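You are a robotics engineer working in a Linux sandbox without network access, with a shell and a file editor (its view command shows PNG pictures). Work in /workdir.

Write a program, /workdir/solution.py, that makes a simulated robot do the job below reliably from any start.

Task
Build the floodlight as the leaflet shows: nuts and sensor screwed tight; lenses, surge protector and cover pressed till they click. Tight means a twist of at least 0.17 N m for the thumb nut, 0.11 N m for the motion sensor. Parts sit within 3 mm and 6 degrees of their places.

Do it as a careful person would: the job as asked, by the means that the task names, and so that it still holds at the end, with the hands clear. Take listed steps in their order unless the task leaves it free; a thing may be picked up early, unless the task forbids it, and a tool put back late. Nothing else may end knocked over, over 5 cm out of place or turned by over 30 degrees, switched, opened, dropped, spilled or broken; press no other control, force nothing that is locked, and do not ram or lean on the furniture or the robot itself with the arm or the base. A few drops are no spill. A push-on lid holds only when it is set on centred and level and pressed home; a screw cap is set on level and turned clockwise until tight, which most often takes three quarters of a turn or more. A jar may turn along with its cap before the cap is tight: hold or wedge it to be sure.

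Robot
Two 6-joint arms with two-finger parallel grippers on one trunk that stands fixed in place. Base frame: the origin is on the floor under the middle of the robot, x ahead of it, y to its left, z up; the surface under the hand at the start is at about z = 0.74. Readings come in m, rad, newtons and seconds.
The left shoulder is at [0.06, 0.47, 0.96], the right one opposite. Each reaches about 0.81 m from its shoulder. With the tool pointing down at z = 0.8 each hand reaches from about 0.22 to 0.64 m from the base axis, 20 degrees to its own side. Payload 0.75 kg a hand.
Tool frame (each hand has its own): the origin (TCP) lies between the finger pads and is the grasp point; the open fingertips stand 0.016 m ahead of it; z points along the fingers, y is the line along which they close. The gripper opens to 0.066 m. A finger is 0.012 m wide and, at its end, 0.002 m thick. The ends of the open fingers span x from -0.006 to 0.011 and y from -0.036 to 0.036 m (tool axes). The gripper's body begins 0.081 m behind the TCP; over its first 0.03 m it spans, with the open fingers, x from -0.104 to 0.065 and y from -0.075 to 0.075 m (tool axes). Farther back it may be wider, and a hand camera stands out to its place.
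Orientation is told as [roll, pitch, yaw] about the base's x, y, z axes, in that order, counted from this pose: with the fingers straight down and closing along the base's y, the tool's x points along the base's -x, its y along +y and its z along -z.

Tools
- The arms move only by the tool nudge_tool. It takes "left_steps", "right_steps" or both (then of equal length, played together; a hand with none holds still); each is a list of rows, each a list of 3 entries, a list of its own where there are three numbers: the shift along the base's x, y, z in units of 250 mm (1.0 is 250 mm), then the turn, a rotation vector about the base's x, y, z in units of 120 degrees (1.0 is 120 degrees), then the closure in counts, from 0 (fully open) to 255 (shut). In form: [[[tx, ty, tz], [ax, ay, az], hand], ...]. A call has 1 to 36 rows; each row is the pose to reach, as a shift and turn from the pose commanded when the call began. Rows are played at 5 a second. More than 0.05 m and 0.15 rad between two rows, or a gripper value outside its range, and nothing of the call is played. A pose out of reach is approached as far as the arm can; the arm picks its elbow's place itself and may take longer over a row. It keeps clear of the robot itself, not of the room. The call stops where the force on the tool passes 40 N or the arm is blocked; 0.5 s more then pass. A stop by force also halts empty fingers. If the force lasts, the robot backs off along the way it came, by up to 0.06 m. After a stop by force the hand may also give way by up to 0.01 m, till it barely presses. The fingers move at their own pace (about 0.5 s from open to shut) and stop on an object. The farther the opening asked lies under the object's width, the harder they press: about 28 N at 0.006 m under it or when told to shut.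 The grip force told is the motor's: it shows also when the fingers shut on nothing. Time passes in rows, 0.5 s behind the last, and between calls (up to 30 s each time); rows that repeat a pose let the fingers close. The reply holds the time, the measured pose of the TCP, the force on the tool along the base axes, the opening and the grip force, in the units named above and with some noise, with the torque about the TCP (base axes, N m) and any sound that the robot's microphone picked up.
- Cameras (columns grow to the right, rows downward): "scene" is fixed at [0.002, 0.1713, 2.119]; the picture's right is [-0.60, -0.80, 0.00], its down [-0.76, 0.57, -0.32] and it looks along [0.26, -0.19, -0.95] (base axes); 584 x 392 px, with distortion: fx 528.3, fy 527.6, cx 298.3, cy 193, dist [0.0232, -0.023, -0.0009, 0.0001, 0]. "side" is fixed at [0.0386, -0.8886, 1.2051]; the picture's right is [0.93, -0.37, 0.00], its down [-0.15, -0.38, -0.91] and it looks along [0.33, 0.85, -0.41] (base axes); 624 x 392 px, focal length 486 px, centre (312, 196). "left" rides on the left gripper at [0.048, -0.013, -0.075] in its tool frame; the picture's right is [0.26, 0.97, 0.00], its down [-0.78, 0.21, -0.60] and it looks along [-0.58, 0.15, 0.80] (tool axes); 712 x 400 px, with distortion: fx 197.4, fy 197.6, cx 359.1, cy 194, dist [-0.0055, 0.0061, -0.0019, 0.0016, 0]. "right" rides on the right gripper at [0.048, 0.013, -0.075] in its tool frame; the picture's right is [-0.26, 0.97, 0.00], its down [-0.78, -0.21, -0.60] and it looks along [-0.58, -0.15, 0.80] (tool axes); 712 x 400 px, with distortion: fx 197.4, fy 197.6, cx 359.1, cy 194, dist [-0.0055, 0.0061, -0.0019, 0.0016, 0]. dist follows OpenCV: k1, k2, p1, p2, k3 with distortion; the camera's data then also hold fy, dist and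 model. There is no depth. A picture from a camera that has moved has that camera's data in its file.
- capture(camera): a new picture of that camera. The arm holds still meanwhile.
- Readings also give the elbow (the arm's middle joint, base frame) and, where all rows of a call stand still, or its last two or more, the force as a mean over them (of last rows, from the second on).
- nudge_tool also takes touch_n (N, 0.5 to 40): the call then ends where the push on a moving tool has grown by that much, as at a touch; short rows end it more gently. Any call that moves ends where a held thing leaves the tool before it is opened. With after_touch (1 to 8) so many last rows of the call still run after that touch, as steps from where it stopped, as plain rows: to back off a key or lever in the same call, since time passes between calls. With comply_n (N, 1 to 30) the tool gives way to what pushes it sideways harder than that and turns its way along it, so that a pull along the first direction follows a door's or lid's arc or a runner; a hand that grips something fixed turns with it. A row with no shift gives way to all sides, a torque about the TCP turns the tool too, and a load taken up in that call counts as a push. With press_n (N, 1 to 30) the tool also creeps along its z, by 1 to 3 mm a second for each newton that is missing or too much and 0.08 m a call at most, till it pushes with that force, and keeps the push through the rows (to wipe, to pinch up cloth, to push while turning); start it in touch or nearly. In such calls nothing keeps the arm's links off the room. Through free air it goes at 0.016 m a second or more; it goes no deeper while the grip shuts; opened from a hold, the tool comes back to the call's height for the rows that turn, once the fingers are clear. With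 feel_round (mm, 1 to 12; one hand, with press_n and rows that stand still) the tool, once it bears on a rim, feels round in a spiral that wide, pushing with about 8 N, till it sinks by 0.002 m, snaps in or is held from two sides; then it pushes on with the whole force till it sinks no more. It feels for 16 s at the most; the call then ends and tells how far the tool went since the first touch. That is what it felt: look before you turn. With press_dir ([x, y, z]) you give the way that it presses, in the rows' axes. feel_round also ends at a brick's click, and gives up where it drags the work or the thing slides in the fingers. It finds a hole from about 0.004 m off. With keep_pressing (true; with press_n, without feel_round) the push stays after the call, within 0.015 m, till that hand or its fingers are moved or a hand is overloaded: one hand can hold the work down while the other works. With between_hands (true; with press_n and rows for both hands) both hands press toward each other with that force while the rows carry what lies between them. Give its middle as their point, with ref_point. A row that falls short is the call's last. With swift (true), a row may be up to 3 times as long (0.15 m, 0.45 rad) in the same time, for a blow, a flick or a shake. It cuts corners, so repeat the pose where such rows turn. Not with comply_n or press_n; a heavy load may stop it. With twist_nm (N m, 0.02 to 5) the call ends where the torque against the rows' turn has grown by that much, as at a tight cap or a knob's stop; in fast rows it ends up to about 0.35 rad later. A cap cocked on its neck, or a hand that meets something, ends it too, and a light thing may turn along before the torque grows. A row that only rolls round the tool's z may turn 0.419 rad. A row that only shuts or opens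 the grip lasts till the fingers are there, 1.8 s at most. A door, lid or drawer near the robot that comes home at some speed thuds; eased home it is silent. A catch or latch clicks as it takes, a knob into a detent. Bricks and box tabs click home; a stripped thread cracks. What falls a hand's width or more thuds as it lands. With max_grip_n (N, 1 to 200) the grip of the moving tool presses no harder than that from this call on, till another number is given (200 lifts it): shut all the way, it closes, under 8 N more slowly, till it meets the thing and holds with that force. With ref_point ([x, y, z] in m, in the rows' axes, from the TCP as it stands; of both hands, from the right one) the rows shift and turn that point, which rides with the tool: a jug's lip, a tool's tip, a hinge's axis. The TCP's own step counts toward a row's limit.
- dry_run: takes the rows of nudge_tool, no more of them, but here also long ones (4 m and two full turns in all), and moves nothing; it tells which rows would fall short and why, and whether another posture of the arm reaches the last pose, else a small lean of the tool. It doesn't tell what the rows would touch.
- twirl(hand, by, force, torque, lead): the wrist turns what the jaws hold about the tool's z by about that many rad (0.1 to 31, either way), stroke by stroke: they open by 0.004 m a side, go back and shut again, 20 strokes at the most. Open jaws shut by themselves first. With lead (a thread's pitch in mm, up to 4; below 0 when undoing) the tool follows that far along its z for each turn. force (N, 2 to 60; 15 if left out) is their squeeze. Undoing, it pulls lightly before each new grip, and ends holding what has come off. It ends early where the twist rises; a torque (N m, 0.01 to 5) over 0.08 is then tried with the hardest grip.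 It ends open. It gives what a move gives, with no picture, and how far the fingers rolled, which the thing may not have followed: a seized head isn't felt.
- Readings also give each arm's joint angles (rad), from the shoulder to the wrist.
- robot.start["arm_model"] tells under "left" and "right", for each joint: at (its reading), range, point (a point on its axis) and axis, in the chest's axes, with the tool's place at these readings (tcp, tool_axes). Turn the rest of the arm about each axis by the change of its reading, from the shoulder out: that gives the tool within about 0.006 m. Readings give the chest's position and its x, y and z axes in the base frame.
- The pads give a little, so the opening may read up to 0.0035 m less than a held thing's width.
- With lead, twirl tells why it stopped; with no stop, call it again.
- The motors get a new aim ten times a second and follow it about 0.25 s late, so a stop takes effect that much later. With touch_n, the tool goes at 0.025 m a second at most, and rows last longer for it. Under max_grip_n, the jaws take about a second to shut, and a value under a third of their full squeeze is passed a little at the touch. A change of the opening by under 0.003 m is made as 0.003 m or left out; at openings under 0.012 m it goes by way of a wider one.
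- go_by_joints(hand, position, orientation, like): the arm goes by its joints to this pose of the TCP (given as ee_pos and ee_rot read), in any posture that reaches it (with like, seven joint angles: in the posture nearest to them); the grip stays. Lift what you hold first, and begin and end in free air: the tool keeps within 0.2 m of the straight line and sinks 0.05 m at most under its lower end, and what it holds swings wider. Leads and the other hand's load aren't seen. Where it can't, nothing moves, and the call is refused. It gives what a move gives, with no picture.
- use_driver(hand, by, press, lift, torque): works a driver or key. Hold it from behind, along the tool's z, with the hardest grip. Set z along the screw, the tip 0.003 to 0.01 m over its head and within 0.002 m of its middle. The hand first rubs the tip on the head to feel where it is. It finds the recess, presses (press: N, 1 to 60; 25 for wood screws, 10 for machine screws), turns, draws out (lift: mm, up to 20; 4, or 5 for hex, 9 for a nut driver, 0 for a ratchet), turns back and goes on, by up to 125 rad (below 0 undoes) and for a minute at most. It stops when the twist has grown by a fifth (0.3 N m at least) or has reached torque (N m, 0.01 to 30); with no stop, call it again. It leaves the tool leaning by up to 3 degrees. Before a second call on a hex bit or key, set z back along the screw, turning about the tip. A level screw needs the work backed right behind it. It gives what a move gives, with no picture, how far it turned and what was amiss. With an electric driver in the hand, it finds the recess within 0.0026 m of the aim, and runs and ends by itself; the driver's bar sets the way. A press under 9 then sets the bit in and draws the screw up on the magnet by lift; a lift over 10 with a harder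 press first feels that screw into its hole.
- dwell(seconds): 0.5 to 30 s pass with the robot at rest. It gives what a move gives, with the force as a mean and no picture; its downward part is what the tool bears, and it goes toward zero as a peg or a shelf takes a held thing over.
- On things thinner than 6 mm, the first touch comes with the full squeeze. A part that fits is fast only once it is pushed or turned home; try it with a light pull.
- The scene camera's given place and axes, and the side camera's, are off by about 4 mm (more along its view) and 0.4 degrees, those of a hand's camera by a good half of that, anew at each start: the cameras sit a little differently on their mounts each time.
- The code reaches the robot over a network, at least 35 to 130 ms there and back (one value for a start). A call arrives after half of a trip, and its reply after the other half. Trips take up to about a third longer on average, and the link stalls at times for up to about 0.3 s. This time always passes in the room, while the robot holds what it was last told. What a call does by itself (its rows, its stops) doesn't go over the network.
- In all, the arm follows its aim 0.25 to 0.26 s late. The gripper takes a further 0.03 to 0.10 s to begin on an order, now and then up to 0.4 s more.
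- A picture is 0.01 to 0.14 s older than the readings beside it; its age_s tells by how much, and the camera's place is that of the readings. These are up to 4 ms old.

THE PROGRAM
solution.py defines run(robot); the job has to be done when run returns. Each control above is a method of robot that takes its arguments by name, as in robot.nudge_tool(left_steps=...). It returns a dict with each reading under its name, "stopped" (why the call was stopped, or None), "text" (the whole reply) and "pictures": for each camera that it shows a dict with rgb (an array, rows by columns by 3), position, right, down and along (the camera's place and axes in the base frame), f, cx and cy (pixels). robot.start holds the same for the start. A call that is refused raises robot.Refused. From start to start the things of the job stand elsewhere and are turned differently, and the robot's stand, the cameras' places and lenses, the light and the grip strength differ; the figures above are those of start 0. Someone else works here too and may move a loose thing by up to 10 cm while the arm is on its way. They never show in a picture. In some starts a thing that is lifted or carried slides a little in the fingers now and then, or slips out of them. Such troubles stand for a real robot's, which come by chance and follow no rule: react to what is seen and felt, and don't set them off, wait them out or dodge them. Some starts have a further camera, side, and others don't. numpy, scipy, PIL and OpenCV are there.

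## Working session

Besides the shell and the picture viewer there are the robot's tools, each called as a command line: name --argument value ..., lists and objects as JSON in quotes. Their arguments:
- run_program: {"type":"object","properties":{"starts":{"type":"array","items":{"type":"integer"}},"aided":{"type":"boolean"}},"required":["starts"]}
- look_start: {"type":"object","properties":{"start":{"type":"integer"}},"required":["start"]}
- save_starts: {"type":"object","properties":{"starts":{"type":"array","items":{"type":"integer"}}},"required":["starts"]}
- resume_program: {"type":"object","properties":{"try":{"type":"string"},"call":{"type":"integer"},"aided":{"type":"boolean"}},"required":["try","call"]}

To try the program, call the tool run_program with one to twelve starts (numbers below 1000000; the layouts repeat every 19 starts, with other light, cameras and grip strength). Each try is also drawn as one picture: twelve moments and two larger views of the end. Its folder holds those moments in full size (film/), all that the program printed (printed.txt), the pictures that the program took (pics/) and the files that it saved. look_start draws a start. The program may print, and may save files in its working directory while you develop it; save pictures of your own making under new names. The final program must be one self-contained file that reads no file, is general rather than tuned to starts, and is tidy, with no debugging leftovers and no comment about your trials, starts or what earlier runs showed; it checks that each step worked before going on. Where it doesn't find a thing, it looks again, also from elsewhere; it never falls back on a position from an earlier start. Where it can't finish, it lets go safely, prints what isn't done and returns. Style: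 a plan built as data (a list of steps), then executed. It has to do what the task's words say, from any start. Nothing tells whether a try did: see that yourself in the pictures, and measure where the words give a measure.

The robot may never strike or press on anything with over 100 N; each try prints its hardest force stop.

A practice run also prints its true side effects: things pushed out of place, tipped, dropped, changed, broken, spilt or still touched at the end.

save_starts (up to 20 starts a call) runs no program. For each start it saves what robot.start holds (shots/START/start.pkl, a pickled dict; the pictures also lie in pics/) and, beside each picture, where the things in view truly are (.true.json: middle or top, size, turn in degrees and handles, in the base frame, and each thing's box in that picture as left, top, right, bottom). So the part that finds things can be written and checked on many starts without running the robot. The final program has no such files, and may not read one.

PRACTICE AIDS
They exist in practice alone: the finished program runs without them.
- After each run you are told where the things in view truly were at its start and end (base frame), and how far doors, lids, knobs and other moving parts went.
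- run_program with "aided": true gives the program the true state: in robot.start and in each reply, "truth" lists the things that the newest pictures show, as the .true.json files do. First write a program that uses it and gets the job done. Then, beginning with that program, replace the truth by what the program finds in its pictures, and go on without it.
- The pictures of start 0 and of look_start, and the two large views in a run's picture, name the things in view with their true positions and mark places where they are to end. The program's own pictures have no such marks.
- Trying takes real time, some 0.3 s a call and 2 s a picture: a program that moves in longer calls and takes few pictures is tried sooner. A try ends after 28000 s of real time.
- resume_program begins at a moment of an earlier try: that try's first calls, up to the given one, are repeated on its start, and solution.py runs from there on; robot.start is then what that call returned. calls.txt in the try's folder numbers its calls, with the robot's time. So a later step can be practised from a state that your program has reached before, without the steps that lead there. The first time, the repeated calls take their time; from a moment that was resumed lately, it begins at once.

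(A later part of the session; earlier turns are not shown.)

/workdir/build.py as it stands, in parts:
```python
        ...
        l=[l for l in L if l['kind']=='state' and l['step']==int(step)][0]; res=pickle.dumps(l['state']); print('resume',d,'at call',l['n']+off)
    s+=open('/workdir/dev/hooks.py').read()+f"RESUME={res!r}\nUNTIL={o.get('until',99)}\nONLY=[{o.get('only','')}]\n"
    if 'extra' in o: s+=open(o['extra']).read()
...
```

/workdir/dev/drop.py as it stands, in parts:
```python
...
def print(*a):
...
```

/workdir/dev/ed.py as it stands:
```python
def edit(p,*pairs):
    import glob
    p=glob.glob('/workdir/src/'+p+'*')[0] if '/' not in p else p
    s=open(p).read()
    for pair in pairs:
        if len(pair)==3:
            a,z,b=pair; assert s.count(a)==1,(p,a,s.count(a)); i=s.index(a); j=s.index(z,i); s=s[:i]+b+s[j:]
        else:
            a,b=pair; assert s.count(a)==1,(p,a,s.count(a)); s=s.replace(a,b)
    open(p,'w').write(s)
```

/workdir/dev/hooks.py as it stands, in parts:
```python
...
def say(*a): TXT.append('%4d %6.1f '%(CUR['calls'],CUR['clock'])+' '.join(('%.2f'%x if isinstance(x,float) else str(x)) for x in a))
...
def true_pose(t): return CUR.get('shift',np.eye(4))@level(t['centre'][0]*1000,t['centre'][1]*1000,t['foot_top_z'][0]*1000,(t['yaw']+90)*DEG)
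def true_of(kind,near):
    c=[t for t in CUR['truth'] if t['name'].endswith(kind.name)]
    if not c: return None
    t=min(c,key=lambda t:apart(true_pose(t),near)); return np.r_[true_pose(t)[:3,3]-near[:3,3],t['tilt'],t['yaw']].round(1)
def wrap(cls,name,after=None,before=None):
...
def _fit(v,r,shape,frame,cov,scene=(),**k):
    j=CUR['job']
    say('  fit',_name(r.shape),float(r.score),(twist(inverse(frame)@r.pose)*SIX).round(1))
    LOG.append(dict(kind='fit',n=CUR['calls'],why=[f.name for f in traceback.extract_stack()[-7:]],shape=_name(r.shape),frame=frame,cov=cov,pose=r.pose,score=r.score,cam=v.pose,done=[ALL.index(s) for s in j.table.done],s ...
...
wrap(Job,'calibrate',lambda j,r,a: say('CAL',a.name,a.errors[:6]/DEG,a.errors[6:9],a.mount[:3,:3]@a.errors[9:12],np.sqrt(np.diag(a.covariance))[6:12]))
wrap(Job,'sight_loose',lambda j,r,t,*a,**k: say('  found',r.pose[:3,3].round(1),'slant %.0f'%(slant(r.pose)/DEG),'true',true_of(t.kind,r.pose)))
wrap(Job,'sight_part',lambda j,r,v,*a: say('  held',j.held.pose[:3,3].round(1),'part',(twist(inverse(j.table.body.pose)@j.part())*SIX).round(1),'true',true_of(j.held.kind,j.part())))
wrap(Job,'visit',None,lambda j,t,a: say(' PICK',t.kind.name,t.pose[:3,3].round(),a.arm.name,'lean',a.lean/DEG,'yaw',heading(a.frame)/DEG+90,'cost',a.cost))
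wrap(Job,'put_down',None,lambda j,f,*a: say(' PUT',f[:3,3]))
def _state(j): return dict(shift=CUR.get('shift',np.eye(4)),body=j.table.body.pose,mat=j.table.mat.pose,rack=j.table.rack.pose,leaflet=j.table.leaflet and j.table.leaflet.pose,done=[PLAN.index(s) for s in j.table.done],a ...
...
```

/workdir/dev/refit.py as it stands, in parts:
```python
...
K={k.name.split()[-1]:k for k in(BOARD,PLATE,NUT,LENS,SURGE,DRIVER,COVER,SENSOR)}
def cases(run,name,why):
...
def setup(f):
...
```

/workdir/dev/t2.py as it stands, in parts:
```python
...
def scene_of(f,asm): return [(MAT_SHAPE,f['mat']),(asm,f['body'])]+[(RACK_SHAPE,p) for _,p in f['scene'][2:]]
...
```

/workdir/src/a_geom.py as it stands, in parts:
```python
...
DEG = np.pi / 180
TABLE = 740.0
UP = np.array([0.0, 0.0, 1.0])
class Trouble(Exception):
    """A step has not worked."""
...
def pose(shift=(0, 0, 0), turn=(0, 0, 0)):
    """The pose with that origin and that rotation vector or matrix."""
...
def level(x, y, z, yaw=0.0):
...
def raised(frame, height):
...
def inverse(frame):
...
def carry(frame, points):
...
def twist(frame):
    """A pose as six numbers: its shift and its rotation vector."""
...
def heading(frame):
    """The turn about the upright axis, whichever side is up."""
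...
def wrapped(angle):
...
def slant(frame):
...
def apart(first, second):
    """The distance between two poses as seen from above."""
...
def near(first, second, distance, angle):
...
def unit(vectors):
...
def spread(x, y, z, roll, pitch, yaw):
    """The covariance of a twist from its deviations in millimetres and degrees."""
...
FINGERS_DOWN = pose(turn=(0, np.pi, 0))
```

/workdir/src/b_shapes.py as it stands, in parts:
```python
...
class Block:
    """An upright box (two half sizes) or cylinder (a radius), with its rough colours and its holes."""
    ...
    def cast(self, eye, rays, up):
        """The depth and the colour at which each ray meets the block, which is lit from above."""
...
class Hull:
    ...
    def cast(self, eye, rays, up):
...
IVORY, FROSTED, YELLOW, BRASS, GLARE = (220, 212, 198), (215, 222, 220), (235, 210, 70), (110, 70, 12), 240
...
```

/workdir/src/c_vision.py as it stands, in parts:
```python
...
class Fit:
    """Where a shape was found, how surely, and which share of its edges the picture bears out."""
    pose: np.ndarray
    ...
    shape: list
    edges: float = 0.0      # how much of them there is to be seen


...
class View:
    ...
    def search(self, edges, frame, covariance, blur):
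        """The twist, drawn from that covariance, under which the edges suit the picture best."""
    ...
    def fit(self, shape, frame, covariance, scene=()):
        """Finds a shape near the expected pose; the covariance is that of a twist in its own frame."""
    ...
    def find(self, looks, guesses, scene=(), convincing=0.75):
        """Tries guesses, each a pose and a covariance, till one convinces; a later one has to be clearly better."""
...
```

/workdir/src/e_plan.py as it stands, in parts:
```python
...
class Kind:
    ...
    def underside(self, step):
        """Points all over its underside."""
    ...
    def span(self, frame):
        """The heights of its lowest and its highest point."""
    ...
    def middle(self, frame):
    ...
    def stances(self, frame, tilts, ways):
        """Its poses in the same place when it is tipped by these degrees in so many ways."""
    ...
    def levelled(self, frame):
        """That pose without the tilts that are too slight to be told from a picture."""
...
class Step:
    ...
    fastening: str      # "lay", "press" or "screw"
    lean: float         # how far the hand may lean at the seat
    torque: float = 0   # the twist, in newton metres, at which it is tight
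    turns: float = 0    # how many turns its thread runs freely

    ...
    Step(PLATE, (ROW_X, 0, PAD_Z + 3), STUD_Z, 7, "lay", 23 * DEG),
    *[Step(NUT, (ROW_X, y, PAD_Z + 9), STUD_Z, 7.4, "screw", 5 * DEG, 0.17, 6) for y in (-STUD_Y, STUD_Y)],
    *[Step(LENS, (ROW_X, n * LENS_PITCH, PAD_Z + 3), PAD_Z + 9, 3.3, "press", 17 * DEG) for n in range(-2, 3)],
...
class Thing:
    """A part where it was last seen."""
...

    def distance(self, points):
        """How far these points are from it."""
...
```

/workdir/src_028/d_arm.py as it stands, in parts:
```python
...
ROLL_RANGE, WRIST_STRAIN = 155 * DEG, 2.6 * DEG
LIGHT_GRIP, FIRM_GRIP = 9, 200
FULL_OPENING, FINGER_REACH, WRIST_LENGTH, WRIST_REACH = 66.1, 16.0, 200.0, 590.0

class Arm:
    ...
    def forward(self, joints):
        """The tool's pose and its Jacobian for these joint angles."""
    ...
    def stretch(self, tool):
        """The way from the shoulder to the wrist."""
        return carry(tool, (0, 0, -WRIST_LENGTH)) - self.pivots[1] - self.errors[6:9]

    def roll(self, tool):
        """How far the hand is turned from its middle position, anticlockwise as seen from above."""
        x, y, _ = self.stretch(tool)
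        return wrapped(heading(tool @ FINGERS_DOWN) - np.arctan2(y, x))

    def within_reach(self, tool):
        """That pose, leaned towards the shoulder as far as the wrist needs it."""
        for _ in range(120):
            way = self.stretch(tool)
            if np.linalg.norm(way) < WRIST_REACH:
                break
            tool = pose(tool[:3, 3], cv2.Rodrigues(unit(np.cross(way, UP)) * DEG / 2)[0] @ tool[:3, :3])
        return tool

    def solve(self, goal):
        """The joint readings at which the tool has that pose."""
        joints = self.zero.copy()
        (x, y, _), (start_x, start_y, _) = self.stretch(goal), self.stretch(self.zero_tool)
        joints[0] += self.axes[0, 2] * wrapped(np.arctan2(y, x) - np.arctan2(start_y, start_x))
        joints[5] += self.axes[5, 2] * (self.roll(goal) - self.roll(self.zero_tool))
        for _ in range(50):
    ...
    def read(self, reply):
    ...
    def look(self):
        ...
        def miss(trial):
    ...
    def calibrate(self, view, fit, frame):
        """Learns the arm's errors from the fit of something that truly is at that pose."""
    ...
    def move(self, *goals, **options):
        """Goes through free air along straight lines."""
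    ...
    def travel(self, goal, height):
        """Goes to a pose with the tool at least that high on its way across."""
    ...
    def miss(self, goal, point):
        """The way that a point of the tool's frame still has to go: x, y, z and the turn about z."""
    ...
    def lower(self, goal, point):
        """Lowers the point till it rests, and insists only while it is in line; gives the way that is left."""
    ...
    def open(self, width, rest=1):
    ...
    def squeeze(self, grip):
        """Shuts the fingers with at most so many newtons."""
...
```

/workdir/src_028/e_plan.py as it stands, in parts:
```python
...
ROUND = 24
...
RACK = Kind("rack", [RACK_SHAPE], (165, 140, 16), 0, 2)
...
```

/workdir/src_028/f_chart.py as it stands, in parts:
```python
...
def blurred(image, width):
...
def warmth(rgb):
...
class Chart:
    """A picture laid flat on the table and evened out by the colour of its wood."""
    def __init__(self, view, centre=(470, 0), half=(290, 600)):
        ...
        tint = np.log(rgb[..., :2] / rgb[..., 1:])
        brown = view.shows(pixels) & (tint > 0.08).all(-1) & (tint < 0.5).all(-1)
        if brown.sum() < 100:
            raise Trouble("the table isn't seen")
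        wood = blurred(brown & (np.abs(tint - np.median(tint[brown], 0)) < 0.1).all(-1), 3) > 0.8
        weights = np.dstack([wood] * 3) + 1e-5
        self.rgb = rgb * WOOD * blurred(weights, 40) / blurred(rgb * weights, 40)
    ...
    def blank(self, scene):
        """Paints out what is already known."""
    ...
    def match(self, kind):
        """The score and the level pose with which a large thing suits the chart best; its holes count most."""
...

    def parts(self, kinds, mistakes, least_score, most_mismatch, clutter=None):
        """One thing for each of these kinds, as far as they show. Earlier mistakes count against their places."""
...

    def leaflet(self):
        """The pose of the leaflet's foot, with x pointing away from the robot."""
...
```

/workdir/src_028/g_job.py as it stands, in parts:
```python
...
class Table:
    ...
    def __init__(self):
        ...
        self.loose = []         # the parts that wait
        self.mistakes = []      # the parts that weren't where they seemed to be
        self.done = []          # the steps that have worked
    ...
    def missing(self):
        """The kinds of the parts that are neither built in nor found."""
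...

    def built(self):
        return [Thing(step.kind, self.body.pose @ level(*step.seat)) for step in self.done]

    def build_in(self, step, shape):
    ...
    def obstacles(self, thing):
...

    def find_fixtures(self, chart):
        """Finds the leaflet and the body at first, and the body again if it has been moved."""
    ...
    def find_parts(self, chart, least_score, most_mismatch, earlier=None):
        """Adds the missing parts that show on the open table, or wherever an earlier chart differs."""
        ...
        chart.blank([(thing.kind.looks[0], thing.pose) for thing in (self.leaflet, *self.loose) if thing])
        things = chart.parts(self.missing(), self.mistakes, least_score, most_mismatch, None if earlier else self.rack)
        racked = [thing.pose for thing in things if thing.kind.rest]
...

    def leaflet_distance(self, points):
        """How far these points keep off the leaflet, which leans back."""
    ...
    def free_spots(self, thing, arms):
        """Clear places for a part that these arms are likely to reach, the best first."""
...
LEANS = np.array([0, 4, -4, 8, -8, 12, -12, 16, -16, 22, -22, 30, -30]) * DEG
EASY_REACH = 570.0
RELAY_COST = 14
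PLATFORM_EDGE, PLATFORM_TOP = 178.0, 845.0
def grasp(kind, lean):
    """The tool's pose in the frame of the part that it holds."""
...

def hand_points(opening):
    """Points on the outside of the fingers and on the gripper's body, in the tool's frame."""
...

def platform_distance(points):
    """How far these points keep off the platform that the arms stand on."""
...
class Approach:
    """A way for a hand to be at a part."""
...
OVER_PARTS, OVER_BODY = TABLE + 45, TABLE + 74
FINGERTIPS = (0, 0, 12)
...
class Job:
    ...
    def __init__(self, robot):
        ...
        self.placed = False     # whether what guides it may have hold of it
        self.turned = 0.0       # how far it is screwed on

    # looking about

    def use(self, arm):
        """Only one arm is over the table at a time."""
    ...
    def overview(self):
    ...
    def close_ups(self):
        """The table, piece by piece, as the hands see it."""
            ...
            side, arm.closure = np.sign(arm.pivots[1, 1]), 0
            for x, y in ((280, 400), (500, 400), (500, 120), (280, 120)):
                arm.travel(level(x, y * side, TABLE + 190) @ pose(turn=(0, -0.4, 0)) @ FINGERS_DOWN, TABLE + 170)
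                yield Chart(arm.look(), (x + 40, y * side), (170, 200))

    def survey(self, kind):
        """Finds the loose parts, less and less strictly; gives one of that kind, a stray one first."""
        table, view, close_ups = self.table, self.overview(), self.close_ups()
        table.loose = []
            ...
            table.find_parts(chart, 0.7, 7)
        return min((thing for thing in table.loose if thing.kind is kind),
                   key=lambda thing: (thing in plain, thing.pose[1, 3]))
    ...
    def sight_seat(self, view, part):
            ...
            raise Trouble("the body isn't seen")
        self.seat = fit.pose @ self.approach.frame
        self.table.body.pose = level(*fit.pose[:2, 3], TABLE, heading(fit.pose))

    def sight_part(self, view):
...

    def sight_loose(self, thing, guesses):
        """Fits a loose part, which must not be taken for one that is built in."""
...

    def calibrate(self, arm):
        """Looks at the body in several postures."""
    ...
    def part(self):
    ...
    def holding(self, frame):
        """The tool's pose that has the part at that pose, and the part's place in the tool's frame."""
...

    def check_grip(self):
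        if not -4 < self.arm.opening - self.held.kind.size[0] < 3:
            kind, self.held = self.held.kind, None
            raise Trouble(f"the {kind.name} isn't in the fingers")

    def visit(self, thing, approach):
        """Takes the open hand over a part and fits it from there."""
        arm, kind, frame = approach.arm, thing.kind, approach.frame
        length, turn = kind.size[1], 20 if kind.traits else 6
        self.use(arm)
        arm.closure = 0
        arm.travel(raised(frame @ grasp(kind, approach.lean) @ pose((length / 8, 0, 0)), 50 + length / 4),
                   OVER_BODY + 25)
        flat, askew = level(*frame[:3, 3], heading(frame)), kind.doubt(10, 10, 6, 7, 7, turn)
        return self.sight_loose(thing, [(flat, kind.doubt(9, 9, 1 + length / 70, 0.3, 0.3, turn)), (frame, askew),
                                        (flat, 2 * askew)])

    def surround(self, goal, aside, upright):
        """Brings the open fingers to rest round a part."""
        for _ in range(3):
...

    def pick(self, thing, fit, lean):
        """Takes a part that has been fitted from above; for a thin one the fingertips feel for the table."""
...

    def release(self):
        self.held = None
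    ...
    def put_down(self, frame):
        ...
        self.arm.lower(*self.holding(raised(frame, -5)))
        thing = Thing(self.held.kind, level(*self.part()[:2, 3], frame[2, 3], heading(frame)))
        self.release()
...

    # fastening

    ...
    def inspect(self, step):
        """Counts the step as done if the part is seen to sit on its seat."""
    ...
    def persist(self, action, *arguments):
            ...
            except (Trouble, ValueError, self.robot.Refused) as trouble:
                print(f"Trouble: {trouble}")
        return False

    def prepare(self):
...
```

```bash
cd /workdir/dev && python3 - <<'E'
from ed import edit
edit('b',('NUT_LOOKS =','LENS_LOOKS =','''NUT_LOOKS = [[Block((0, 0), 12, (4.5, 12.5), top, BRASS), Block((0, 0), 7, (0, 4.5), top, BRASS),
              Block((0, 0), 3.2, (-0.05, 12.55), (60, 40, 10))] for top in ((185, 130, 35), (240, 215, 95), GLARE)]
'''),('DRIVER_LOOKS =','COVER_LOOKS =','''DRIVER_STRIPES = [Block((side * (18.05 - half), 0), (half, 35), (22, 22.1), (90, 135, 205), 130)
                  for half in (1.85, 1.1) for side in (-1, 1)]
DRIVER_LOOKS = [[Block((0, 0), (18, 35), (0, 22), 235, 130), stripe] for stripe in DRIVER_STRIPES]
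'''))
E
cat > cmp.py <<'E'
"""cmp.py RUN name why: logged fits against fits with the present shapes"""
from t2 import *
for a in sys.argv[2:]:
  name,why=a.split(':'); R=[]
  for f in list(cases(sys.argv[1],name,why))[::2][:30]:
    if f['score']<.5: continue
    v,asm=setup(f); fit=v.find(K[name].looks,[(f['frame'],f['cov'])],scene_of(f,asm)); R.append(np.r_[twist(inverse(f['pose'])@fit.pose)*[1,1,1,57,57,57],f['score'],fit.score])
  R=np.array(R); print(a,len(R),'median',np.median(R,0),'std',R.std(0)[:6],'min',R.min(0)[6:])
E
export OMP_NUM_THREADS=1; python3 cmp.py 029 nut:sight_part nut:inspect nut:pick lens:sight_part lens:pick & python3 cmp.py 029 protector:sight_part protector:pick driver:sight_part driver:inspect plate:sight_part plate:inspect; wait; cd ..; grep -h -B1 LEFT runs/029_*/log.txt | head -0; for s in 60 61 62 63 64 65 66 67 68 69 70 71; do ./lg 029_start$s 2 4 | grep -B1 LEFT | grep -v '^--' | paste - - | grep -v 'z [0-9]\.\|z -' | sed -E 's/.* z ([0-9.]+) true \[([^]]*)\].*LEFT (.*)/\1 [\2] \3;/' | tr '\n' ' '; echo; done
```

```text
nut:sight_part 30 median [ 0.06 -0.39  0.73  0.05  0.01 -0.    0.95  0.9 ] std [0.1  0.11 0.16 0.02 0.04 0.  ] min [0.91 0.75]
nut:inspect 12 median [-0.   -0.01  0.08 -0.   -0.01  0.    0.79  0.79] std [0.05 0.03 0.04 0.   0.01 0.  ] min [0.78 0.76]
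nut:pick 14 median [-0.04 -0.24  0.61  0.04 -0.    0.    0.97  0.97] std [0.06 0.12 0.1  0.02 0.01 0.  ] min [0.7 0.7]
lens:sight_part 30 median [ 0.    0.    0.    0.    0.   -0.    0.77  0.76] std [0.06 0.16 0.31 1.72 0.03 0.  ] min [0.57 0.4 ]
lens:pick 29 median [ 0.   -0.    0.    0.   -0.   -0.    0.97  0.95] std [0.01 0.03 0.02 0.01 0.   0.  ] min [0.87 0.84]
protector:sight_part 13 median [ 0.05  0.02 -0.01 -0.08  0.04 -0.03  0.93  0.9 ] std [0.16 0.07 0.17 0.74 0.11 0.04] min [0.74 0.8 ]
protector:pick 8 median [ 0.    0.07 -0.04 -0.1   0.    0.04  1.    0.96] std [0.11 0.09 0.22 0.06 0.05 0.15] min [0.81 0.85]
driver:sight_part 14 median [-0.    0.    0.    0.    0.   -0.    0.92  0.92] std [0.   0.   0.   0.01 0.   0.  ] min [0.83 0.83]
driver:inspect 7 median [ 0.    0.    0.    0.   -0.   -0.    0.96  0.89] std [0.25 0.77 0.49 2.1  0.61 0.11] min [0.88 0.75]
plate:sight_part 14 median [-0.   -0.    0.    0.    0.    0.    0.92  0.92] std [0. 0. 0. 0. 0. 0.] min [0.88 0.88]
plate:inspect 6 median [0.   0.   0.   0.   0.   0.   0.91 0.91] std [0. 0. 0. 0. 0. 0.] min [0.88 0.88]
48.0 [-0.1 0.1 0. 0. 15. ] 6.95; 48.1 [-0.4 0.5 -0.1 0. -60. ] 7.76; 48.3 [0.2 0.1 -0.3 0. -59. ] 7.73; 48.1 [-0.4 0.3 -0.1 0. -58. ] 7.81; 48.2 [0.4 -0.6 -0.2 0. -57. ] 7.77; 48.3 [0.3 0.1 -0.3 0. -56. ] 8.50; 48.2 [0.2 -0.3 -0.2 0. -55. ] 7.95; 48.1 [0.5 -0.2 -0.1 0. 51. ] 7.22; 
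48.1 [0.2 0.7 -0.1 0. -33. ] 5.89; 47.7 [0.8 0.2 0.3 0. 45. ] 7.11; 
47.6 [-0.7 0.6 0.4 0. 26. ] 5.81; 47.3 [0.1 -0.8 0.7 0. 177. ] 5.67; 
46.6 [0.2 0.6 1.4 0. -111. ] 5.46; 47.7 [0.2 0.5 0.3 0. 51. ] 5.44; 
47.2 [-0.6 0.2 0.8 0. -120. ] 4.34; 48.4 [0.3 0. -0.4 0. 40. ] 5.80; 
47.6 [0.4 0.5 0.4 0. -13. ] 5.33; 50.3 [-0.6 0.1 -0.3 1. -139. ] 8.88; 48.0 [0.2 0.3 -0. 0. -139. ] 5.17; 
48.3 [0.2 0.1 -0.3 0. -56. ] 5.90; 47.3 [-0.2 0.3 0.7 0. 76. ] 3.79; 
47.1 [0.2 -0.8 0.9 0. -144. ] 5.94; 46.6 [0.2 0.3 1.4 0. 139. ] 5.07; 
47.6 [0.6 -0.3 0.4 0. -114. ] 5.66; 47.9 [-0.5 0.4 0.1 0. 52. ] 6.57; 
47.9 [-1.5 -0.6 0.1 0. 51. ] 8.02; 48.2 [-0.7 0.2 -0.2 0. 51. ] 7.56; 48.5 [-1.2 0.5 -0.5 0. 50. ] 8.03; 48.4 [-1.3 0.4 -0.4 0. 50. ] 8.53; 48.2 [-0.4 0.8 -0.2 0. 49. ] 7.35; 47.7 [0.9 -0.2 0.3 0. -145. ] 5.84; 
47.5 [0.2 -0.1 0.5 0. -63. ] 6.00; 48.3 [-0.9 0.3 -0.3 0. -101. ] 6.26; 
47.6 [2.2 -0.7 0.4 0. 161. ] 6.40; 48.4 [-1.6 -1.3 -0.4 0. -146. ] 6.94; 
```

```bash
cd /workdir && cat > dev/zerr.py <<'E'
import re,glob,sys,numpy as np
np.set_printoptions(precision=2,suppress=True,linewidth=170)
seat=dict(zip(range(13),[33,36,42,42,36,36,36,36,36,23,23,23,31])); R={}
for d in [d for r in sys.argv[1:] for d in glob.glob(f'/workdir/runs/{r}_*')]:
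    L=open(d+'/log.txt').read().split('\n'); put=False; seen=set()
    for i,l in enumerate(L):
        if 'STEP' in l: st=int(l.split()[3]); name=l.split()[-1]
        if 'PUT' in l: put=True
        if 'PICK' in l: put=False
        if 'LEFT' in l and not put and st not in seen:
            m=re.search(r'st \d+ \[(.*?)\].* z ([\d.]+) true \[(.*?)\]',L[i-1])
            if not m: continue
            seen.add(st); miss=np.array(m[1].split(),float); z=float(m[2]); t=np.array(m[3].split(),float)
            if t[3]>1: continue
            true=z+t[2]-seat[st]; R.setdefault(name,[]).append([miss[2]-2-true,-t[2],(miss[2]-2-true-t[2])/2,np.hypot(*miss[:2])])
for k,v in R.items(): v=np.array(v); print(k,len(v),'rel/abs/avg/aside mean',v.mean(0),'std',v.std(0),'min',v.min(0),'max',v.max(0))
E
python3 dev/zerr.py 027 028 029
```

```text
board 31 rel/abs/avg/aside mean [-0.07  0.29  0.11  1.14] std [0.29 0.29 0.27 0.67] min [-0.7  -0.3  -0.5   0.14] max [0.3  0.8  0.55 2.83]
plate 28 rel/abs/avg/aside mean [0.54 0.89 0.71 1.11] std [0.4  0.42 0.39 0.45] min [-0.3   0.1  -0.    0.32] max [1.3  1.7  1.4  2.33]
nut 56 rel/abs/avg/aside mean [-0.65 -0.28 -0.47  0.74] std [0.7  0.46 0.49 0.41] min [-2.3 -1.4 -1.5  0.1] max [1.2  0.4  0.65 2.3 ]
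lens 128 rel/abs/avg/aside mean [-0.22 -0.19 -0.21  0.88] std [0.69 0.56 0.58 0.5 ] min [-2.  -1.4 -1.6  0. ] max [1.4  1.7  1.55 3.3 ]
driver 18 rel/abs/avg/aside mean [-0.8  -0.79 -0.79  0.82] std [0.4  0.47 0.4  0.23] min [-1.5  -1.7  -1.6   0.32] max [0.   0.1  0.05 1.22]
cover 24 rel/abs/avg/aside mean [0.48 0.17 0.33 1.1 ] std [0.75 0.46 0.56 0.58] min [-1.2  -0.7  -0.75  0.2 ] max [2.   1.1  1.45 2.69]
sensor 26 rel/abs/avg/aside mean [0.38 0.28 0.33 1.04] std [0.64 0.79 0.65 0.46] min [-0.7  -1.4  -1.05  0.36] max [1.8  1.3  1.55 2.05]
protector 19 rel/abs/avg/aside mean [-0.76 -0.76 -0.76  1.45] std [0.56 0.49 0.48 1.42] min [-2.3  -1.8  -1.8   0.14] max [0.2  0.2  0.2  6.84]
```

```bash
cd /workdir/dev && python3 - <<'E'
from ed import edit
edit('d',('FULL_OPENING, FINGER_REACH, WRIST_LENGTH, WRIST_REACH = 66.1, 16.0, 200.0, 590.0','FULL_OPENING, FINGER_REACH, WRIST_LENGTH, WRIST_REACH, ARM_LENGTH = 66.1, 16.0, 200.0, 590.0, 606.0'),
('        return carry(tool, (0, 0, -WRIST_LENGTH)) - self.pivots[1]','        return tool[..., :3, 3] - WRIST_LENGTH * tool[..., :3, 2] - self.pivots[1]'),
('''        x, y, _ = self.stretch(tool)
        return wrapped(heading(tool @ FINGERS_DOWN) - np.arctan2(y, x))
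''','''        way = self.stretch(tool)
        return wrapped(heading(tool @ FINGERS_DOWN) - np.arctan2(way[..., 1], way[..., 0]))

    def reaches(self, tool):
        """Whether the joints allow that pose, with neither the elbow nor the wrist quite straight."""
        way, fingers, lean = self.stretch(tool), tool[..., :3, 2], slant(tool @ FINGERS_DOWN)
        length = np.linalg.norm(way, axis=-1)
        forearm = np.arcsin(way[..., 2] / length) - np.arccos(np.minimum(length / ARM_LENGTH, 1))
        bend = forearm - np.arctan2(fingers[..., 2], (fingers * unit(way * (1, 1, 0))).sum(-1))
        return ((170 < length) & (length < WRIST_REACH + 5) & (16 * DEG < bend) & (bend < 115 * DEG)
                & (lean < 58 * DEG) & (np.abs(self.roll(tool)) + np.maximum(lean - 20 * DEG, 0) < ROLL_RANGE))
'''))
edit('e',('STUD_Z, 7.4, "screw"','STUD_Z, 8.1, "screw"'),
('''    def distance(self, points):''','''    def among(self, things):
        """How many of these things are of its kind and in its place."""
        return sum(other.kind is self.kind and apart(other.pose, self.pose) < 18 for other in things)

    def distance(self, points):'''))
edit('c',('''    edges: float = 0.0      # how much of them there is to be seen
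''','''    edges: float = 0.0      # how many samples of them are in view

    @property
    def evidence(self):
        """Unlike the score, this grows with the edges that are explained."""
        return max(self.score - 0.45, 0) * self.edges
'''))
edit('f',('    def parts(self, kinds','    def leaflet(self)',''),
("(tint > 0.08).all(-1) & (tint < 0.5).all(-1)","(warmth(rgb) > 0.16) & ((0 < tint) & (tint < 0.5)).all(-1)"),
('''        if brown.sum() < 100:
            raise Trouble("the table isn't seen")
        wood = blurred(brown & (np.abs(tint - np.median(tint[brown], 0)) < 0.1).all(-1), 3) > 0.8
''','''        usual = np.median(tint[brown], 0) if brown.any() else 0
        wood = blurred(brown & (np.abs(tint - usual) < 0.1).all(-1), 3) > 0.8
'''))
edit('g',
("        self.mistakes = []  ","        self.known = []         # the same, as of the look before\n        self.mistakes = []  "),
('    def find_fixtures(self, chart):','    def find_fixtures(self, chart):','''    def heights(self, thing, points):
        """How high all but that thing reaches under or over these points."""
        scene = self.scene() + [(other.kind.looks[0], other.pose) for other in self.loose if other is not thing]
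        eye = points.reshape(-1, 3).mean(0) + 1e5 * UP
        rays = unit(points - eye).reshape(-1, 3)
        return np.maximum(eye[2] + rays[:, 2] * cast(scene, eye, rays)[0], TABLE).reshape(points.shape[:-1])

    def bears(self, thing, frame):
        """Whether a part at that pose would neither float nor be sunk into the table."""
        points = carry(frame, thing.kind.skin)
        return (points[:, 2] - self.heights(thing, points)).min() < 9 and points[:, 2].min() > TABLE - 9

    def lift(self, thing, tool, opening):
        """How far a hand at a part has to be raised to clear what lies under it; its body needs a margin."""
        points = hand_points(tool, opening)
        margins = np.maximum(np.linalg.norm(points - tool[..., None, :3, 3], axis=-1) - 40, 0) / 5
        return (self.heights(thing, points) + margins - points[..., 2]).max(-1)

'''),
('        things = chart.parts(self.missing()','    def leaflet_distance','''        things = self.large_parts(chart, least_score)
        racked = [thing.pose for thing in things if thing.kind.rest]
        if racked and not self.rack:
            self.rack = Thing(RACK, level(*np.mean(racked, 0)[:2, 3], TABLE, heading(racked[0])))
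        spots = [spot for spot in chart.spots() if earlier or not self.rack or self.rack.distance(spot[0]) > 4]
        things += self.small_parts(spots, most_mismatch)
        self.loose += [Thing(thing.kind, self.resting(thing, chart.view.pose[:3, 3])) for thing in things]

    def large_parts(self, chart, least_score):
        things = []
        for kind in sorted((kind for kind in self.missing() if not kind.traits), key=lambda kind: -kind.size[1]):
            score, frame = chart.match(kind)
            if Thing(kind, frame).among(self.mistakes) > 2:
                chart.blank([(kind.looks[0], frame)])
                score, frame = chart.match(kind)
            if score > least_score:
                things.append(Thing(kind, frame))
                chart.blank([(kind.looks[0], frame)])
        return things

    def small_parts(self, spots, most_mismatch):
        """Shares out the spots among the missing parts. A spot stays what it was, unless that proved a mistake."""
        def cost(kind, point, traits):
            thing = Thing(kind, pose(point))
            mismatch = 0 if thing.among(self.known) else kind.mismatch(traits)
            return min(1, mismatch / most_mismatch + 0.34 * thing.among(self.mistakes))

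        kinds = [kind for kind in self.missing() if kind.traits]
        costs = np.reshape([cost(kind, *spot) for kind in kinds for spot in spots], (len(kinds), len(spots)))
        return [Thing(kinds[row], level(*spots[column][0][:2], TABLE))
                for row, column in zip(*linear_sum_assignment(costs)) if costs[row, column] < 1]

    def resting(self, thing, eye):
        """The pose, along the line of sight, in which a part rests on what lies under it."""
        frame, sight = thing.pose, eye - thing.pose[:3, 3]
        share, slope = (0.4, 0) if thing.kind.traits else (0.9, 0.35)
        offsets = share * thing.kind.underside(4) @ frame[:3, :3].T
        for _ in range(2):
            x, y, _ = thing.pose[:3, 3] + sight * (frame[2, 3] - thing.pose[2, 3]) / sight[2]
            z, along_x, along_y = linprog([1, 0, 0], -np.c_[np.ones(len(offsets)), offsets[:, :2]],
                                          -self.heights(thing, offsets + (x, y, TABLE)),
                                          bounds=[(TABLE, None), (-slope, slope), (-slope, slope)]).x
            frame = pose((x, y, z), (along_y, -along_x, 0)) @ level(0, 0, 0, heading(thing.pose))
        return frame

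'''),
('def hand_points(opening):','def platform_distance','''def makeshift_grasps(kind):
    """Grasps that only serve to move a part: off the middle of a thin one, from all round for any other."""
    if kind.rest:
        return [pose((0, shift, 0)) @ grasp(kind, lean) for shift in (-60, -30, 30, 60) for lean in LEANS[:9]]
    bulk, sides = kind.looks[0][0], (0,) if kind.turns > 2 else (0, np.pi / 2, -np.pi / 2)
    tips = pose((-3.5, 0, (bulk.high - bulk.low) / 4 - FINGER_REACH))
    return [pose((bulk.high + bulk.low) / 2 * UP, (0, side, 0)) @ level(0, 0, 0, np.pi / 2) @ pose(turn=(0, lean, 0))
            @ tips for side in sides for lean in np.arange(7.5, 360, 15) * DEG]


def hand_points(tool, opening):
    """Points on the outside of the fingers and on the gripper's body."""
    fingers = [(x, opening / 2 + 3 + 0.37 * back, FINGER_REACH - back)
               for back in (0, 8, 16, 30, 50) for x in (-3 - back / 6, 3.5, 10 + back / 4)]
    housing = [(65, 18, -85), (57, 18, -81), (24, 75, -81), (-24, 75, -81), (26, 59, -55), (-26, 59, -55),
               (-60, 30, -95), (-104, 30, -100), (-104, 10, -100), (-104, 30, -140), (80, 40, -130), (80, 13, -130),
               (24, 75, -110), (-24, 75, -110)]
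    points = np.array([(x, side * y, z, 1) for x, y, z in fingers + housing for side in (-1, 1)])
    return points @ tool[..., :3, :].swapaxes(-1, -2)


'''),
('    lean: float\n    frame: np.ndarray   # the part','# ----','''    hold: np.ndarray    # the tool's pose in the part's frame
    frame: np.ndarray   # the part's pose, turned to suit the hand


class Planner:
    """Chooses the arm and the grasp."""

    def __init__(self, table, arms):
        self.table, self.arms = table, arms
        self.variety = 0.0      # how much chance may add to a cost, so that a failed way isn't simply repeated
        self.random = np.random.default_rng(0)

    def costs(self, arm, thing, frame, tools, opening):
        """How awkward each of these poses of the tool is for a part at that pose."""
        foot = np.array([*thing.kind.middle(frame)[:2], thing.kind.span(frame)[0]])
        upright = arm.within_reach(raised(pose(foot) @ FINGERS_DOWN, 30))
        as_read = arm.forward(arm.solve(upright))[0] @ inverse(upright)
        points, stretch = hand_points(tools, opening), np.linalg.norm(arm.stretch(tools), axis=1)
        room = np.min([other.distance(points) for other in self.table.obstacles(thing) if other.distance(foot) > 3]
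                      + [self.table.leaflet_distance(points) / 2 - 4], (0, 2))
        lift = np.maximum(self.table.lift(thing, tools, opening), 0)
        blind = (tools @ arm.mount)[:, 0, 3] < PLATFORM_EDGE + 8
        costs = (slant(tools @ FINGERS_DOWN) / (5 * DEG) + arm.roll(tools) ** 2 + 30 * blind
                 + np.maximum(10 - room, 0) ** 2 / 5 + lift ** 2 / 2
                 + 2 * (stretch / WRIST_REACH) ** 6 + np.maximum(stretch - EASY_REACH, 0) / 3
                 + self.variety * self.random.random(len(tools)))
        clear = (platform_distance(points) > 4) & (platform_distance(carry(as_read, points)) > 7)
        return np.where(clear & (lift < 13), costs, np.inf)

    def approaches(self, arm, thing, frame, holds, gap=6):
        """For each hold, the best way for that arm to be at a part with its fingers that far off it."""
        frames = thing.kind.twins(frame)
        tools = frames @ np.array(holds)[:, None]
        usable, costs = arm.reaches(tools), np.full(tools.shape[:2], np.inf)
        if usable.any():
            costs[usable] = self.costs(arm, thing, frame, tools[usable], thing.kind.size[0] + 2 * gap)
        return [Approach(row.min(), arm, hold, frames[row.argmin()]) for hold, row in zip(holds, costs)]

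    def route(self, thing, step, stops, makeshifts):
        """The cheapest way to the seat, with a new grasp at any of the stops.

        Gives its cost, the two approaches of its first leg, and whether that is also its last.
        """
        holds = [grasp(thing.kind, lean) for lean in LEANS] + makeshifts
        places = [thing.pose, self.table.seat(step), *stops]
        ways = [[way for arm in self.arms
                 for way in self.approaches(arm, thing, place, holds, 3 if place is places[1] else 6)]
                for place in places]
        costs = np.array([[way.cost for way in row] for row in ways])
        plain = np.tile(np.arange(len(holds)) < len(LEANS), len(self.arms))
        costs[:, ~plain] += 2
        costs[1, ~plain] = np.inf
        costs[1] *= 3 if step.turns else 1
        costs[1, plain] += np.tile(60 * (np.abs(LEANS) > step.lean), len(self.arms))
        legs = (costs[:, None] + costs).min(2) + GRASP_COST
        totals, next_places = shortest_path(legs, indices=1, return_predecessors=True)
        place = max(next_places[0], 1)
        best = (costs[0] + costs[place]).argmin()
        return totals[0], ways[0][best], ways[place][best], place == 1

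    def leg(self, thing, step, free):
        """The approaches for a part's next move, and whether it ends at the seat or on the table."""
        kind, (cost, *leg) = thing.kind, self.route(thing, step, [], [])
        if free and cost > 2 * GRASP_COST:
            tumbled = slant(thing.pose) > TUMBLED and not kind.rest
            stops = [stance for spot in self.table.free_spots(thing, self.arms)
                     for stance in kind.stances(spot, (0, 90, 180) if tumbled else (0,), 4)]
            cost, *leg = self.route(thing, step, stops, makeshift_grasps(kind) if tumbled or kind.rest else [])
        if cost > 300:
            self.table.mistakes.append(thing)
            raise Trouble(f"no hand can take the {kind.name} to its seat")
        return leg

    def refuge(self, thing, origin):
        """A pose on the table at which a part that was taken like that can be left, else where it came from."""
        ways = [way for spot in self.table.free_spots(thing, [origin.arm])
                for way in self.approaches(origin.arm, thing, spot, [origin.hold]) if way.cost < 100]
        return min(ways, key=lambda way: way.cost + apart(way.frame, thing.pose) / 100, default=origin).frame


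'''),
("RELAY_COST = 14","GRASP_COST = 14\nTUMBLED = 25 * DEG"),
('''    def built(self):
        return [Thing(step.kind, self.body.pose @ level(*step.seat)) for step in self.done]
''','''    def seat(self, step):
        return self.body.pose @ level(*step.seat)

    def built(self):
        return [Thing(step.kind, self.seat(step)) for step in self.done]
'''),
("        self.turned = 0.0       # how far it is screwed on\n","        self.turned = 0.0       # how far it is screwed on\n        self.upset = set()      # the kinds of which a part may have tumbled\n"),
('''            for x, y in ((280, 400), (500, 400), (500, 120), (280, 120)):
                arm.travel(level(x, y * side, TABLE + 190) @ pose(turn=(0, -0.4, 0)) @ FINGERS_DOWN, TABLE + 170)
                yield Chart(arm.look(), (x + 40, y * side), (170, 200))
''','''            for x, y in ((280, 400), (440, 400), (400, 150), (280, 120)):
                arm.travel(level(x, y * side, TABLE + 190) @ FINGERS_DOWN, TABLE + 170)
                yield Chart(arm.look(), (x + 60, y * side), (170, 200))
'''),
('        table, view, close_ups = self.table','        return min((thing for thing in table.loose','''        table, view = self.table, self.overview()
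        table.known, table.loose = table.loose, []
        table.find_parts(Chart(view), 0.76, 2)
        plain = list(table.loose)
        if not (self.before and table.missing()):
            self.before = view
        elif self.arrived and kind in table.missing():
            table.loose.append(Thing(kind, table.seat(self.step)))
        else:
            table.find_parts(Chart(view), 0.4, 40, Chart(self.before))
        table.find_parts(Chart(view), 0.7, 7)
        charts = itertools.chain(map(Chart, [view]), self.close_ups())
        while not any(thing.kind is kind for thing in table.loose):
            chart = next(charts, None)
            if chart is None:
                table.loose = []
                raise Trouble(f"no {kind.name} is found")
            if not table.body:
                table.find_fixtures(chart)
            table.find_parts(chart, 0.65, 15)
'''),
('''        self.seat = fit.pose @ self.approach.frame
''','''        seat = fit.pose @ self.approach.frame
        self.seat = raised(seat, (TABLE + self.step.seat[2] - seat[2, 3]) / 2)
'''),
('    def sight_loose(self','    def calibrate(self, arm)','''    def sight_stance(self, view, kind, best, frame):
        """Tries a part in all stances, the plain ones first; one has to be clearly better to count."""
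        if best.score > 0.5:
            frame = raised(best.pose, kind.span(frame)[0] - kind.span(best.pose)[0])
        for tilts, doubt in [((35,), 10)] if kind.rest else [((0, 180, 90), 2), ((45, 135), 14)]:
            for stance in kind.stances(frame, tilts, 8 if kind.turns == ROUND else 4):
                axes = np.kron(np.eye(2), stance[:3, :3])
                guess = stance, axes.T @ spread(6, 6, 3, doubt, doubt, 15) @ axes
                fit = view.find(kind.looks, [guess], self.table.scene())
                if fit.score > 0.6 and fit.evidence > 1.15 * best.evidence:
                    best = fit
        return best

    def sight_loose(self, thing, guesses, upset=False):
        """Fits a loose part, which must not be taken for one that is built in, or for one of another size."""
        kind, table, view, expected = thing.kind, self.table, self.arm.look(), guesses[0][0]
        fit = view.find(kind.looks, guesses, table.scene())
        if upset:
            fit = self.sight_stance(view, kind, fit, expected)
        other = (any(built.kind is kind and apart(fit.pose, built.pose) < 7 for built in table.built())
                 or (kind.traits and not table.bears(thing, fit.pose)))
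        if fit.score < 0.5 or other:
            table.mistakes += [thing] * (3 if fit.score < 0.25 else 1)
            self.arrived = False
            raise Trouble(f"the {kind.name} isn't where it was seen")
        twins = kind.twins(kind.levelled(fit.pose))
        return replace(fit, pose=twins[(twins * expected)[:, :3, :3].sum((1, 2)).argmax()])

'''),
('    def check_grip(self):','    def surround(self','''    def check_grip(self):
        width, _, height = self.held.kind.size
        if not any(-4 < self.arm.opening - side < 3 for side in (width, max(height, 12))):
            kind, self.held = self.held.kind, None
            raise Trouble(f"the {kind.name} isn't in the fingers")

    def visit(self, thing, approach, upset):
        """Takes the open hand over a part and fits it from there."""
        arm, kind, frame = approach.arm, thing.kind, approach.frame
        length, turn = kind.size[1], 20 if kind.traits else 6
        self.use(arm)
        arm.closure = 0
        arm.travel(raised(frame @ approach.hold @ pose((length / 8, 0, 0)), 50 + length / 4),
                   max(OVER_BODY + 25, kind.span(frame)[1] + 40))
        flat = level(*frame[:3, 3], heading(frame)) if slant(frame) < TUMBLED else frame
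        exact, askew = kind.doubt(9, 9, 1 + length / 70, 0.3, 0.3, turn), kind.doubt(10, 10, 6, 7, 7, turn)
        return self.sight_loose(thing, [(flat, exact), (frame, askew), (flat, 2 * askew)], upset)

'''),
('    def pick(self, thing, fit, lean):','    def release(self):','''    def pick(self, thing, fit, hold):
        """Takes a part that has been fitted from above; fingertips that have little room feel their way down."""
        arm, kind, opening = self.arm, thing.kind, thing.kind.size[0] + 13
        arm.closure = int(255 * (1 - opening / FULL_OPENING))
        top = kind.middle(fit.pose)[2] + np.abs(fit.pose[2, :3]) @ kind.size / 2
        arm.move(raised(fit.pose @ hold, top + 13 - carry(fit.pose @ hold, FINGERTIPS)[2]), step=25, rest=1)
        frame = self.sight_loose(thing, [(fit.pose, 2 * fit.covariance + kind.doubt(1.5, 1.5, 1, 0.1, 0.1, 1))]).pose
        lift = self.table.lift(thing, frame @ hold, opening)
        goal = raised(frame @ hold, lift + 3.5 if lift > -2 else 0)
        arm.move(raised(goal, 4), step=7)
        self.surround(goal, 0.9, 1.8)
        if lift > -2:
            arm.lower(frame @ hold, FINGERTIPS)
        arm.squeeze(FIRM_GRIP)
        self.table.loose.remove(thing)
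        self.held = Thing(kind, inverse(hold))
        self.held.pose[::2, 3] = carry(inverse(arm.tool), frame[:3, 3])[::2]
        self.check_grip()

    def bring(self, frame):
        """Carries the part gently, and no higher than the things on its way call for."""
        goal, way = self.holding(frame)[0], []
        for tool in self.arm.way(goal, 21):
            points = np.vstack([hand_points(tool, self.arm.opening), carry(tool @ self.held.pose, self.held.kind.skin)])
            clear = self.table.body.distance(points * (1, 1, 0) + TABLE * UP) > 27
            way.append(raised(tool, (np.where(clear, OVER_PARTS, OVER_BODY) - points[:, 2]).max()))
        self.arm.move(*way, goal, step=23, rest=1)
        self.check_grip()

'''),
('        thing = Thing(self.held.kind, level(*self.part()','    # fastening','''        thing = Thing(self.held.kind, pose((*self.part()[:2, 3], frame[2, 3]), frame[:3, :3]))
        self.table.loose.append(thing)
        self.release()
        return thing

    def fetch(self, step):
        """Takes up a part in a grasp that suits its seat, by way of the table if one grasp won't do.

        A part that only has to be laid, and already lies on its seat, is left there.
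        """
        thing = self.survey(step.kind)
        for _ in range(14):
            free = not self.turned or apart(thing.pose, self.table.seat(step)) > 15
            start, end, last = self.planner.leg(thing, step, free)
            fit = self.visit(thing, start, free and step.kind in self.upset)
            thing.pose = fit.pose
            if not near(fit.pose, start.frame, 12, 10 * DEG):
                continue
            self.approach, self.seat = replace(end, frame=inverse(self.table.body.pose) @ end.frame), end.frame
            at_seat = last and apart(fit.pose, end.frame) < 8
            if at_seat and step.fastening == "lay":
                with contextlib.suppress(Trouble):
                    return self.inspect(step)
            self.arm.clicked, self.origin, self.arrived, self.placed = False, start, at_seat, at_seat
            self.pick(thing, fit, start.hold)
            if last:
                return
            thing = self.put_down(end.frame)
        raise Trouble(f"the {step.kind.name} doesn't get to a place from where it can be built in")

'''),
('''                print(f"Trouble: {trouble}")
''','''                print(f"Trouble: {trouble}")
                self.upset.add(self.step and self.step.kind)
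'''))
edit('/workdir/dev/hooks.py',("lambda j,t,a: say(' PICK',t.kind.name,t.pose[:3,3].round(),a.arm.name,'lean',a.lean/DEG,","lambda j,t,a,*x: say(' PICK',t.kind.name,t.pose[:3,3].round(),'tilt %.0f'%(slant(t.pose)/DEG),a.arm.name,'lean %.0f'%(slant(a.frame@a.hold@FINGERS_DOWN)/DEG),"),
("say(' PUT',f[:3,3])","say(' PUT',f[:3,3].round(),'tilt %.0f'%(slant(f)/DEG))"),
("    t=min(c,key=lambda t:apart(true_pose(t),near)); return np.r_[true_pose(t)[:3,3]-near[:3,3],","    t=min(c,key=lambda t:apart(true_pose(t),near)); return np.r_[true_pose(t)[:3,3]-near[:3,3] if t['tilt']<3 else (*true_pose(t)[:2,3],t['centre'][2]*1000)-kind.middle(near),"),
("    say('  fit',_name","    if any(f.name=='sight_stance' for f in traceback.extract_stack()): return\n    say('  fit',_name"),
("say('  found',r.pose","say('  found %.2f'%r.score,r.pose"))
E
cat p1.py
```

```text
"""plans on saved starts (scene picture after parking from run 024)"""
from lib import *
import time
class R: pass
for d in sorted(glob.glob('/workdir/runs/%s_*'%sys.argv[1])):
    L=pickle.load(open(d+'/log.pkl','rb')); r=R(); r.start=L[0]['o']; j=Job(r); t=j.table
    v=View([l for l in L if l['kind']=='call' and 'scene' in l['o']['pictures']][0]['o']['pictures']['scene']); t0=time.time()
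    t.find_fixtures(Chart(v)); t.find_parts(Chart(v),.76,2); out=[d.split('_')[-1],len(t.loose),'%.0fs'%(time.time()-t0),'z',[int(x.pose[2,3]-TABLE) for x in t.loose if x.pose[2,3]>TABLE+.5 or slant(x.pose)>.001]]; t0=time.time()
    for s in PLAN:
        th=min((x for x in t.loose if x.kind is s.kind),key=lambda x:x.pose[1,3]); w=s.kind.name.split()[-1][:3]+':'
        for _ in range(3):
            a,b,last=j.planner.leg(th,s); t.loose=[x for x in t.loose if x is not th]; w+='%s%d(%d,%d)'%(a.arm.name[0],round(a.lean/DEG),a.cost,b.cost)
            if last: break
            th=Thing(s.kind,b.frame)
        out.append(w); t.done.append(s)
    print(*out,'%.0fs'%(time.time()-t0))
```

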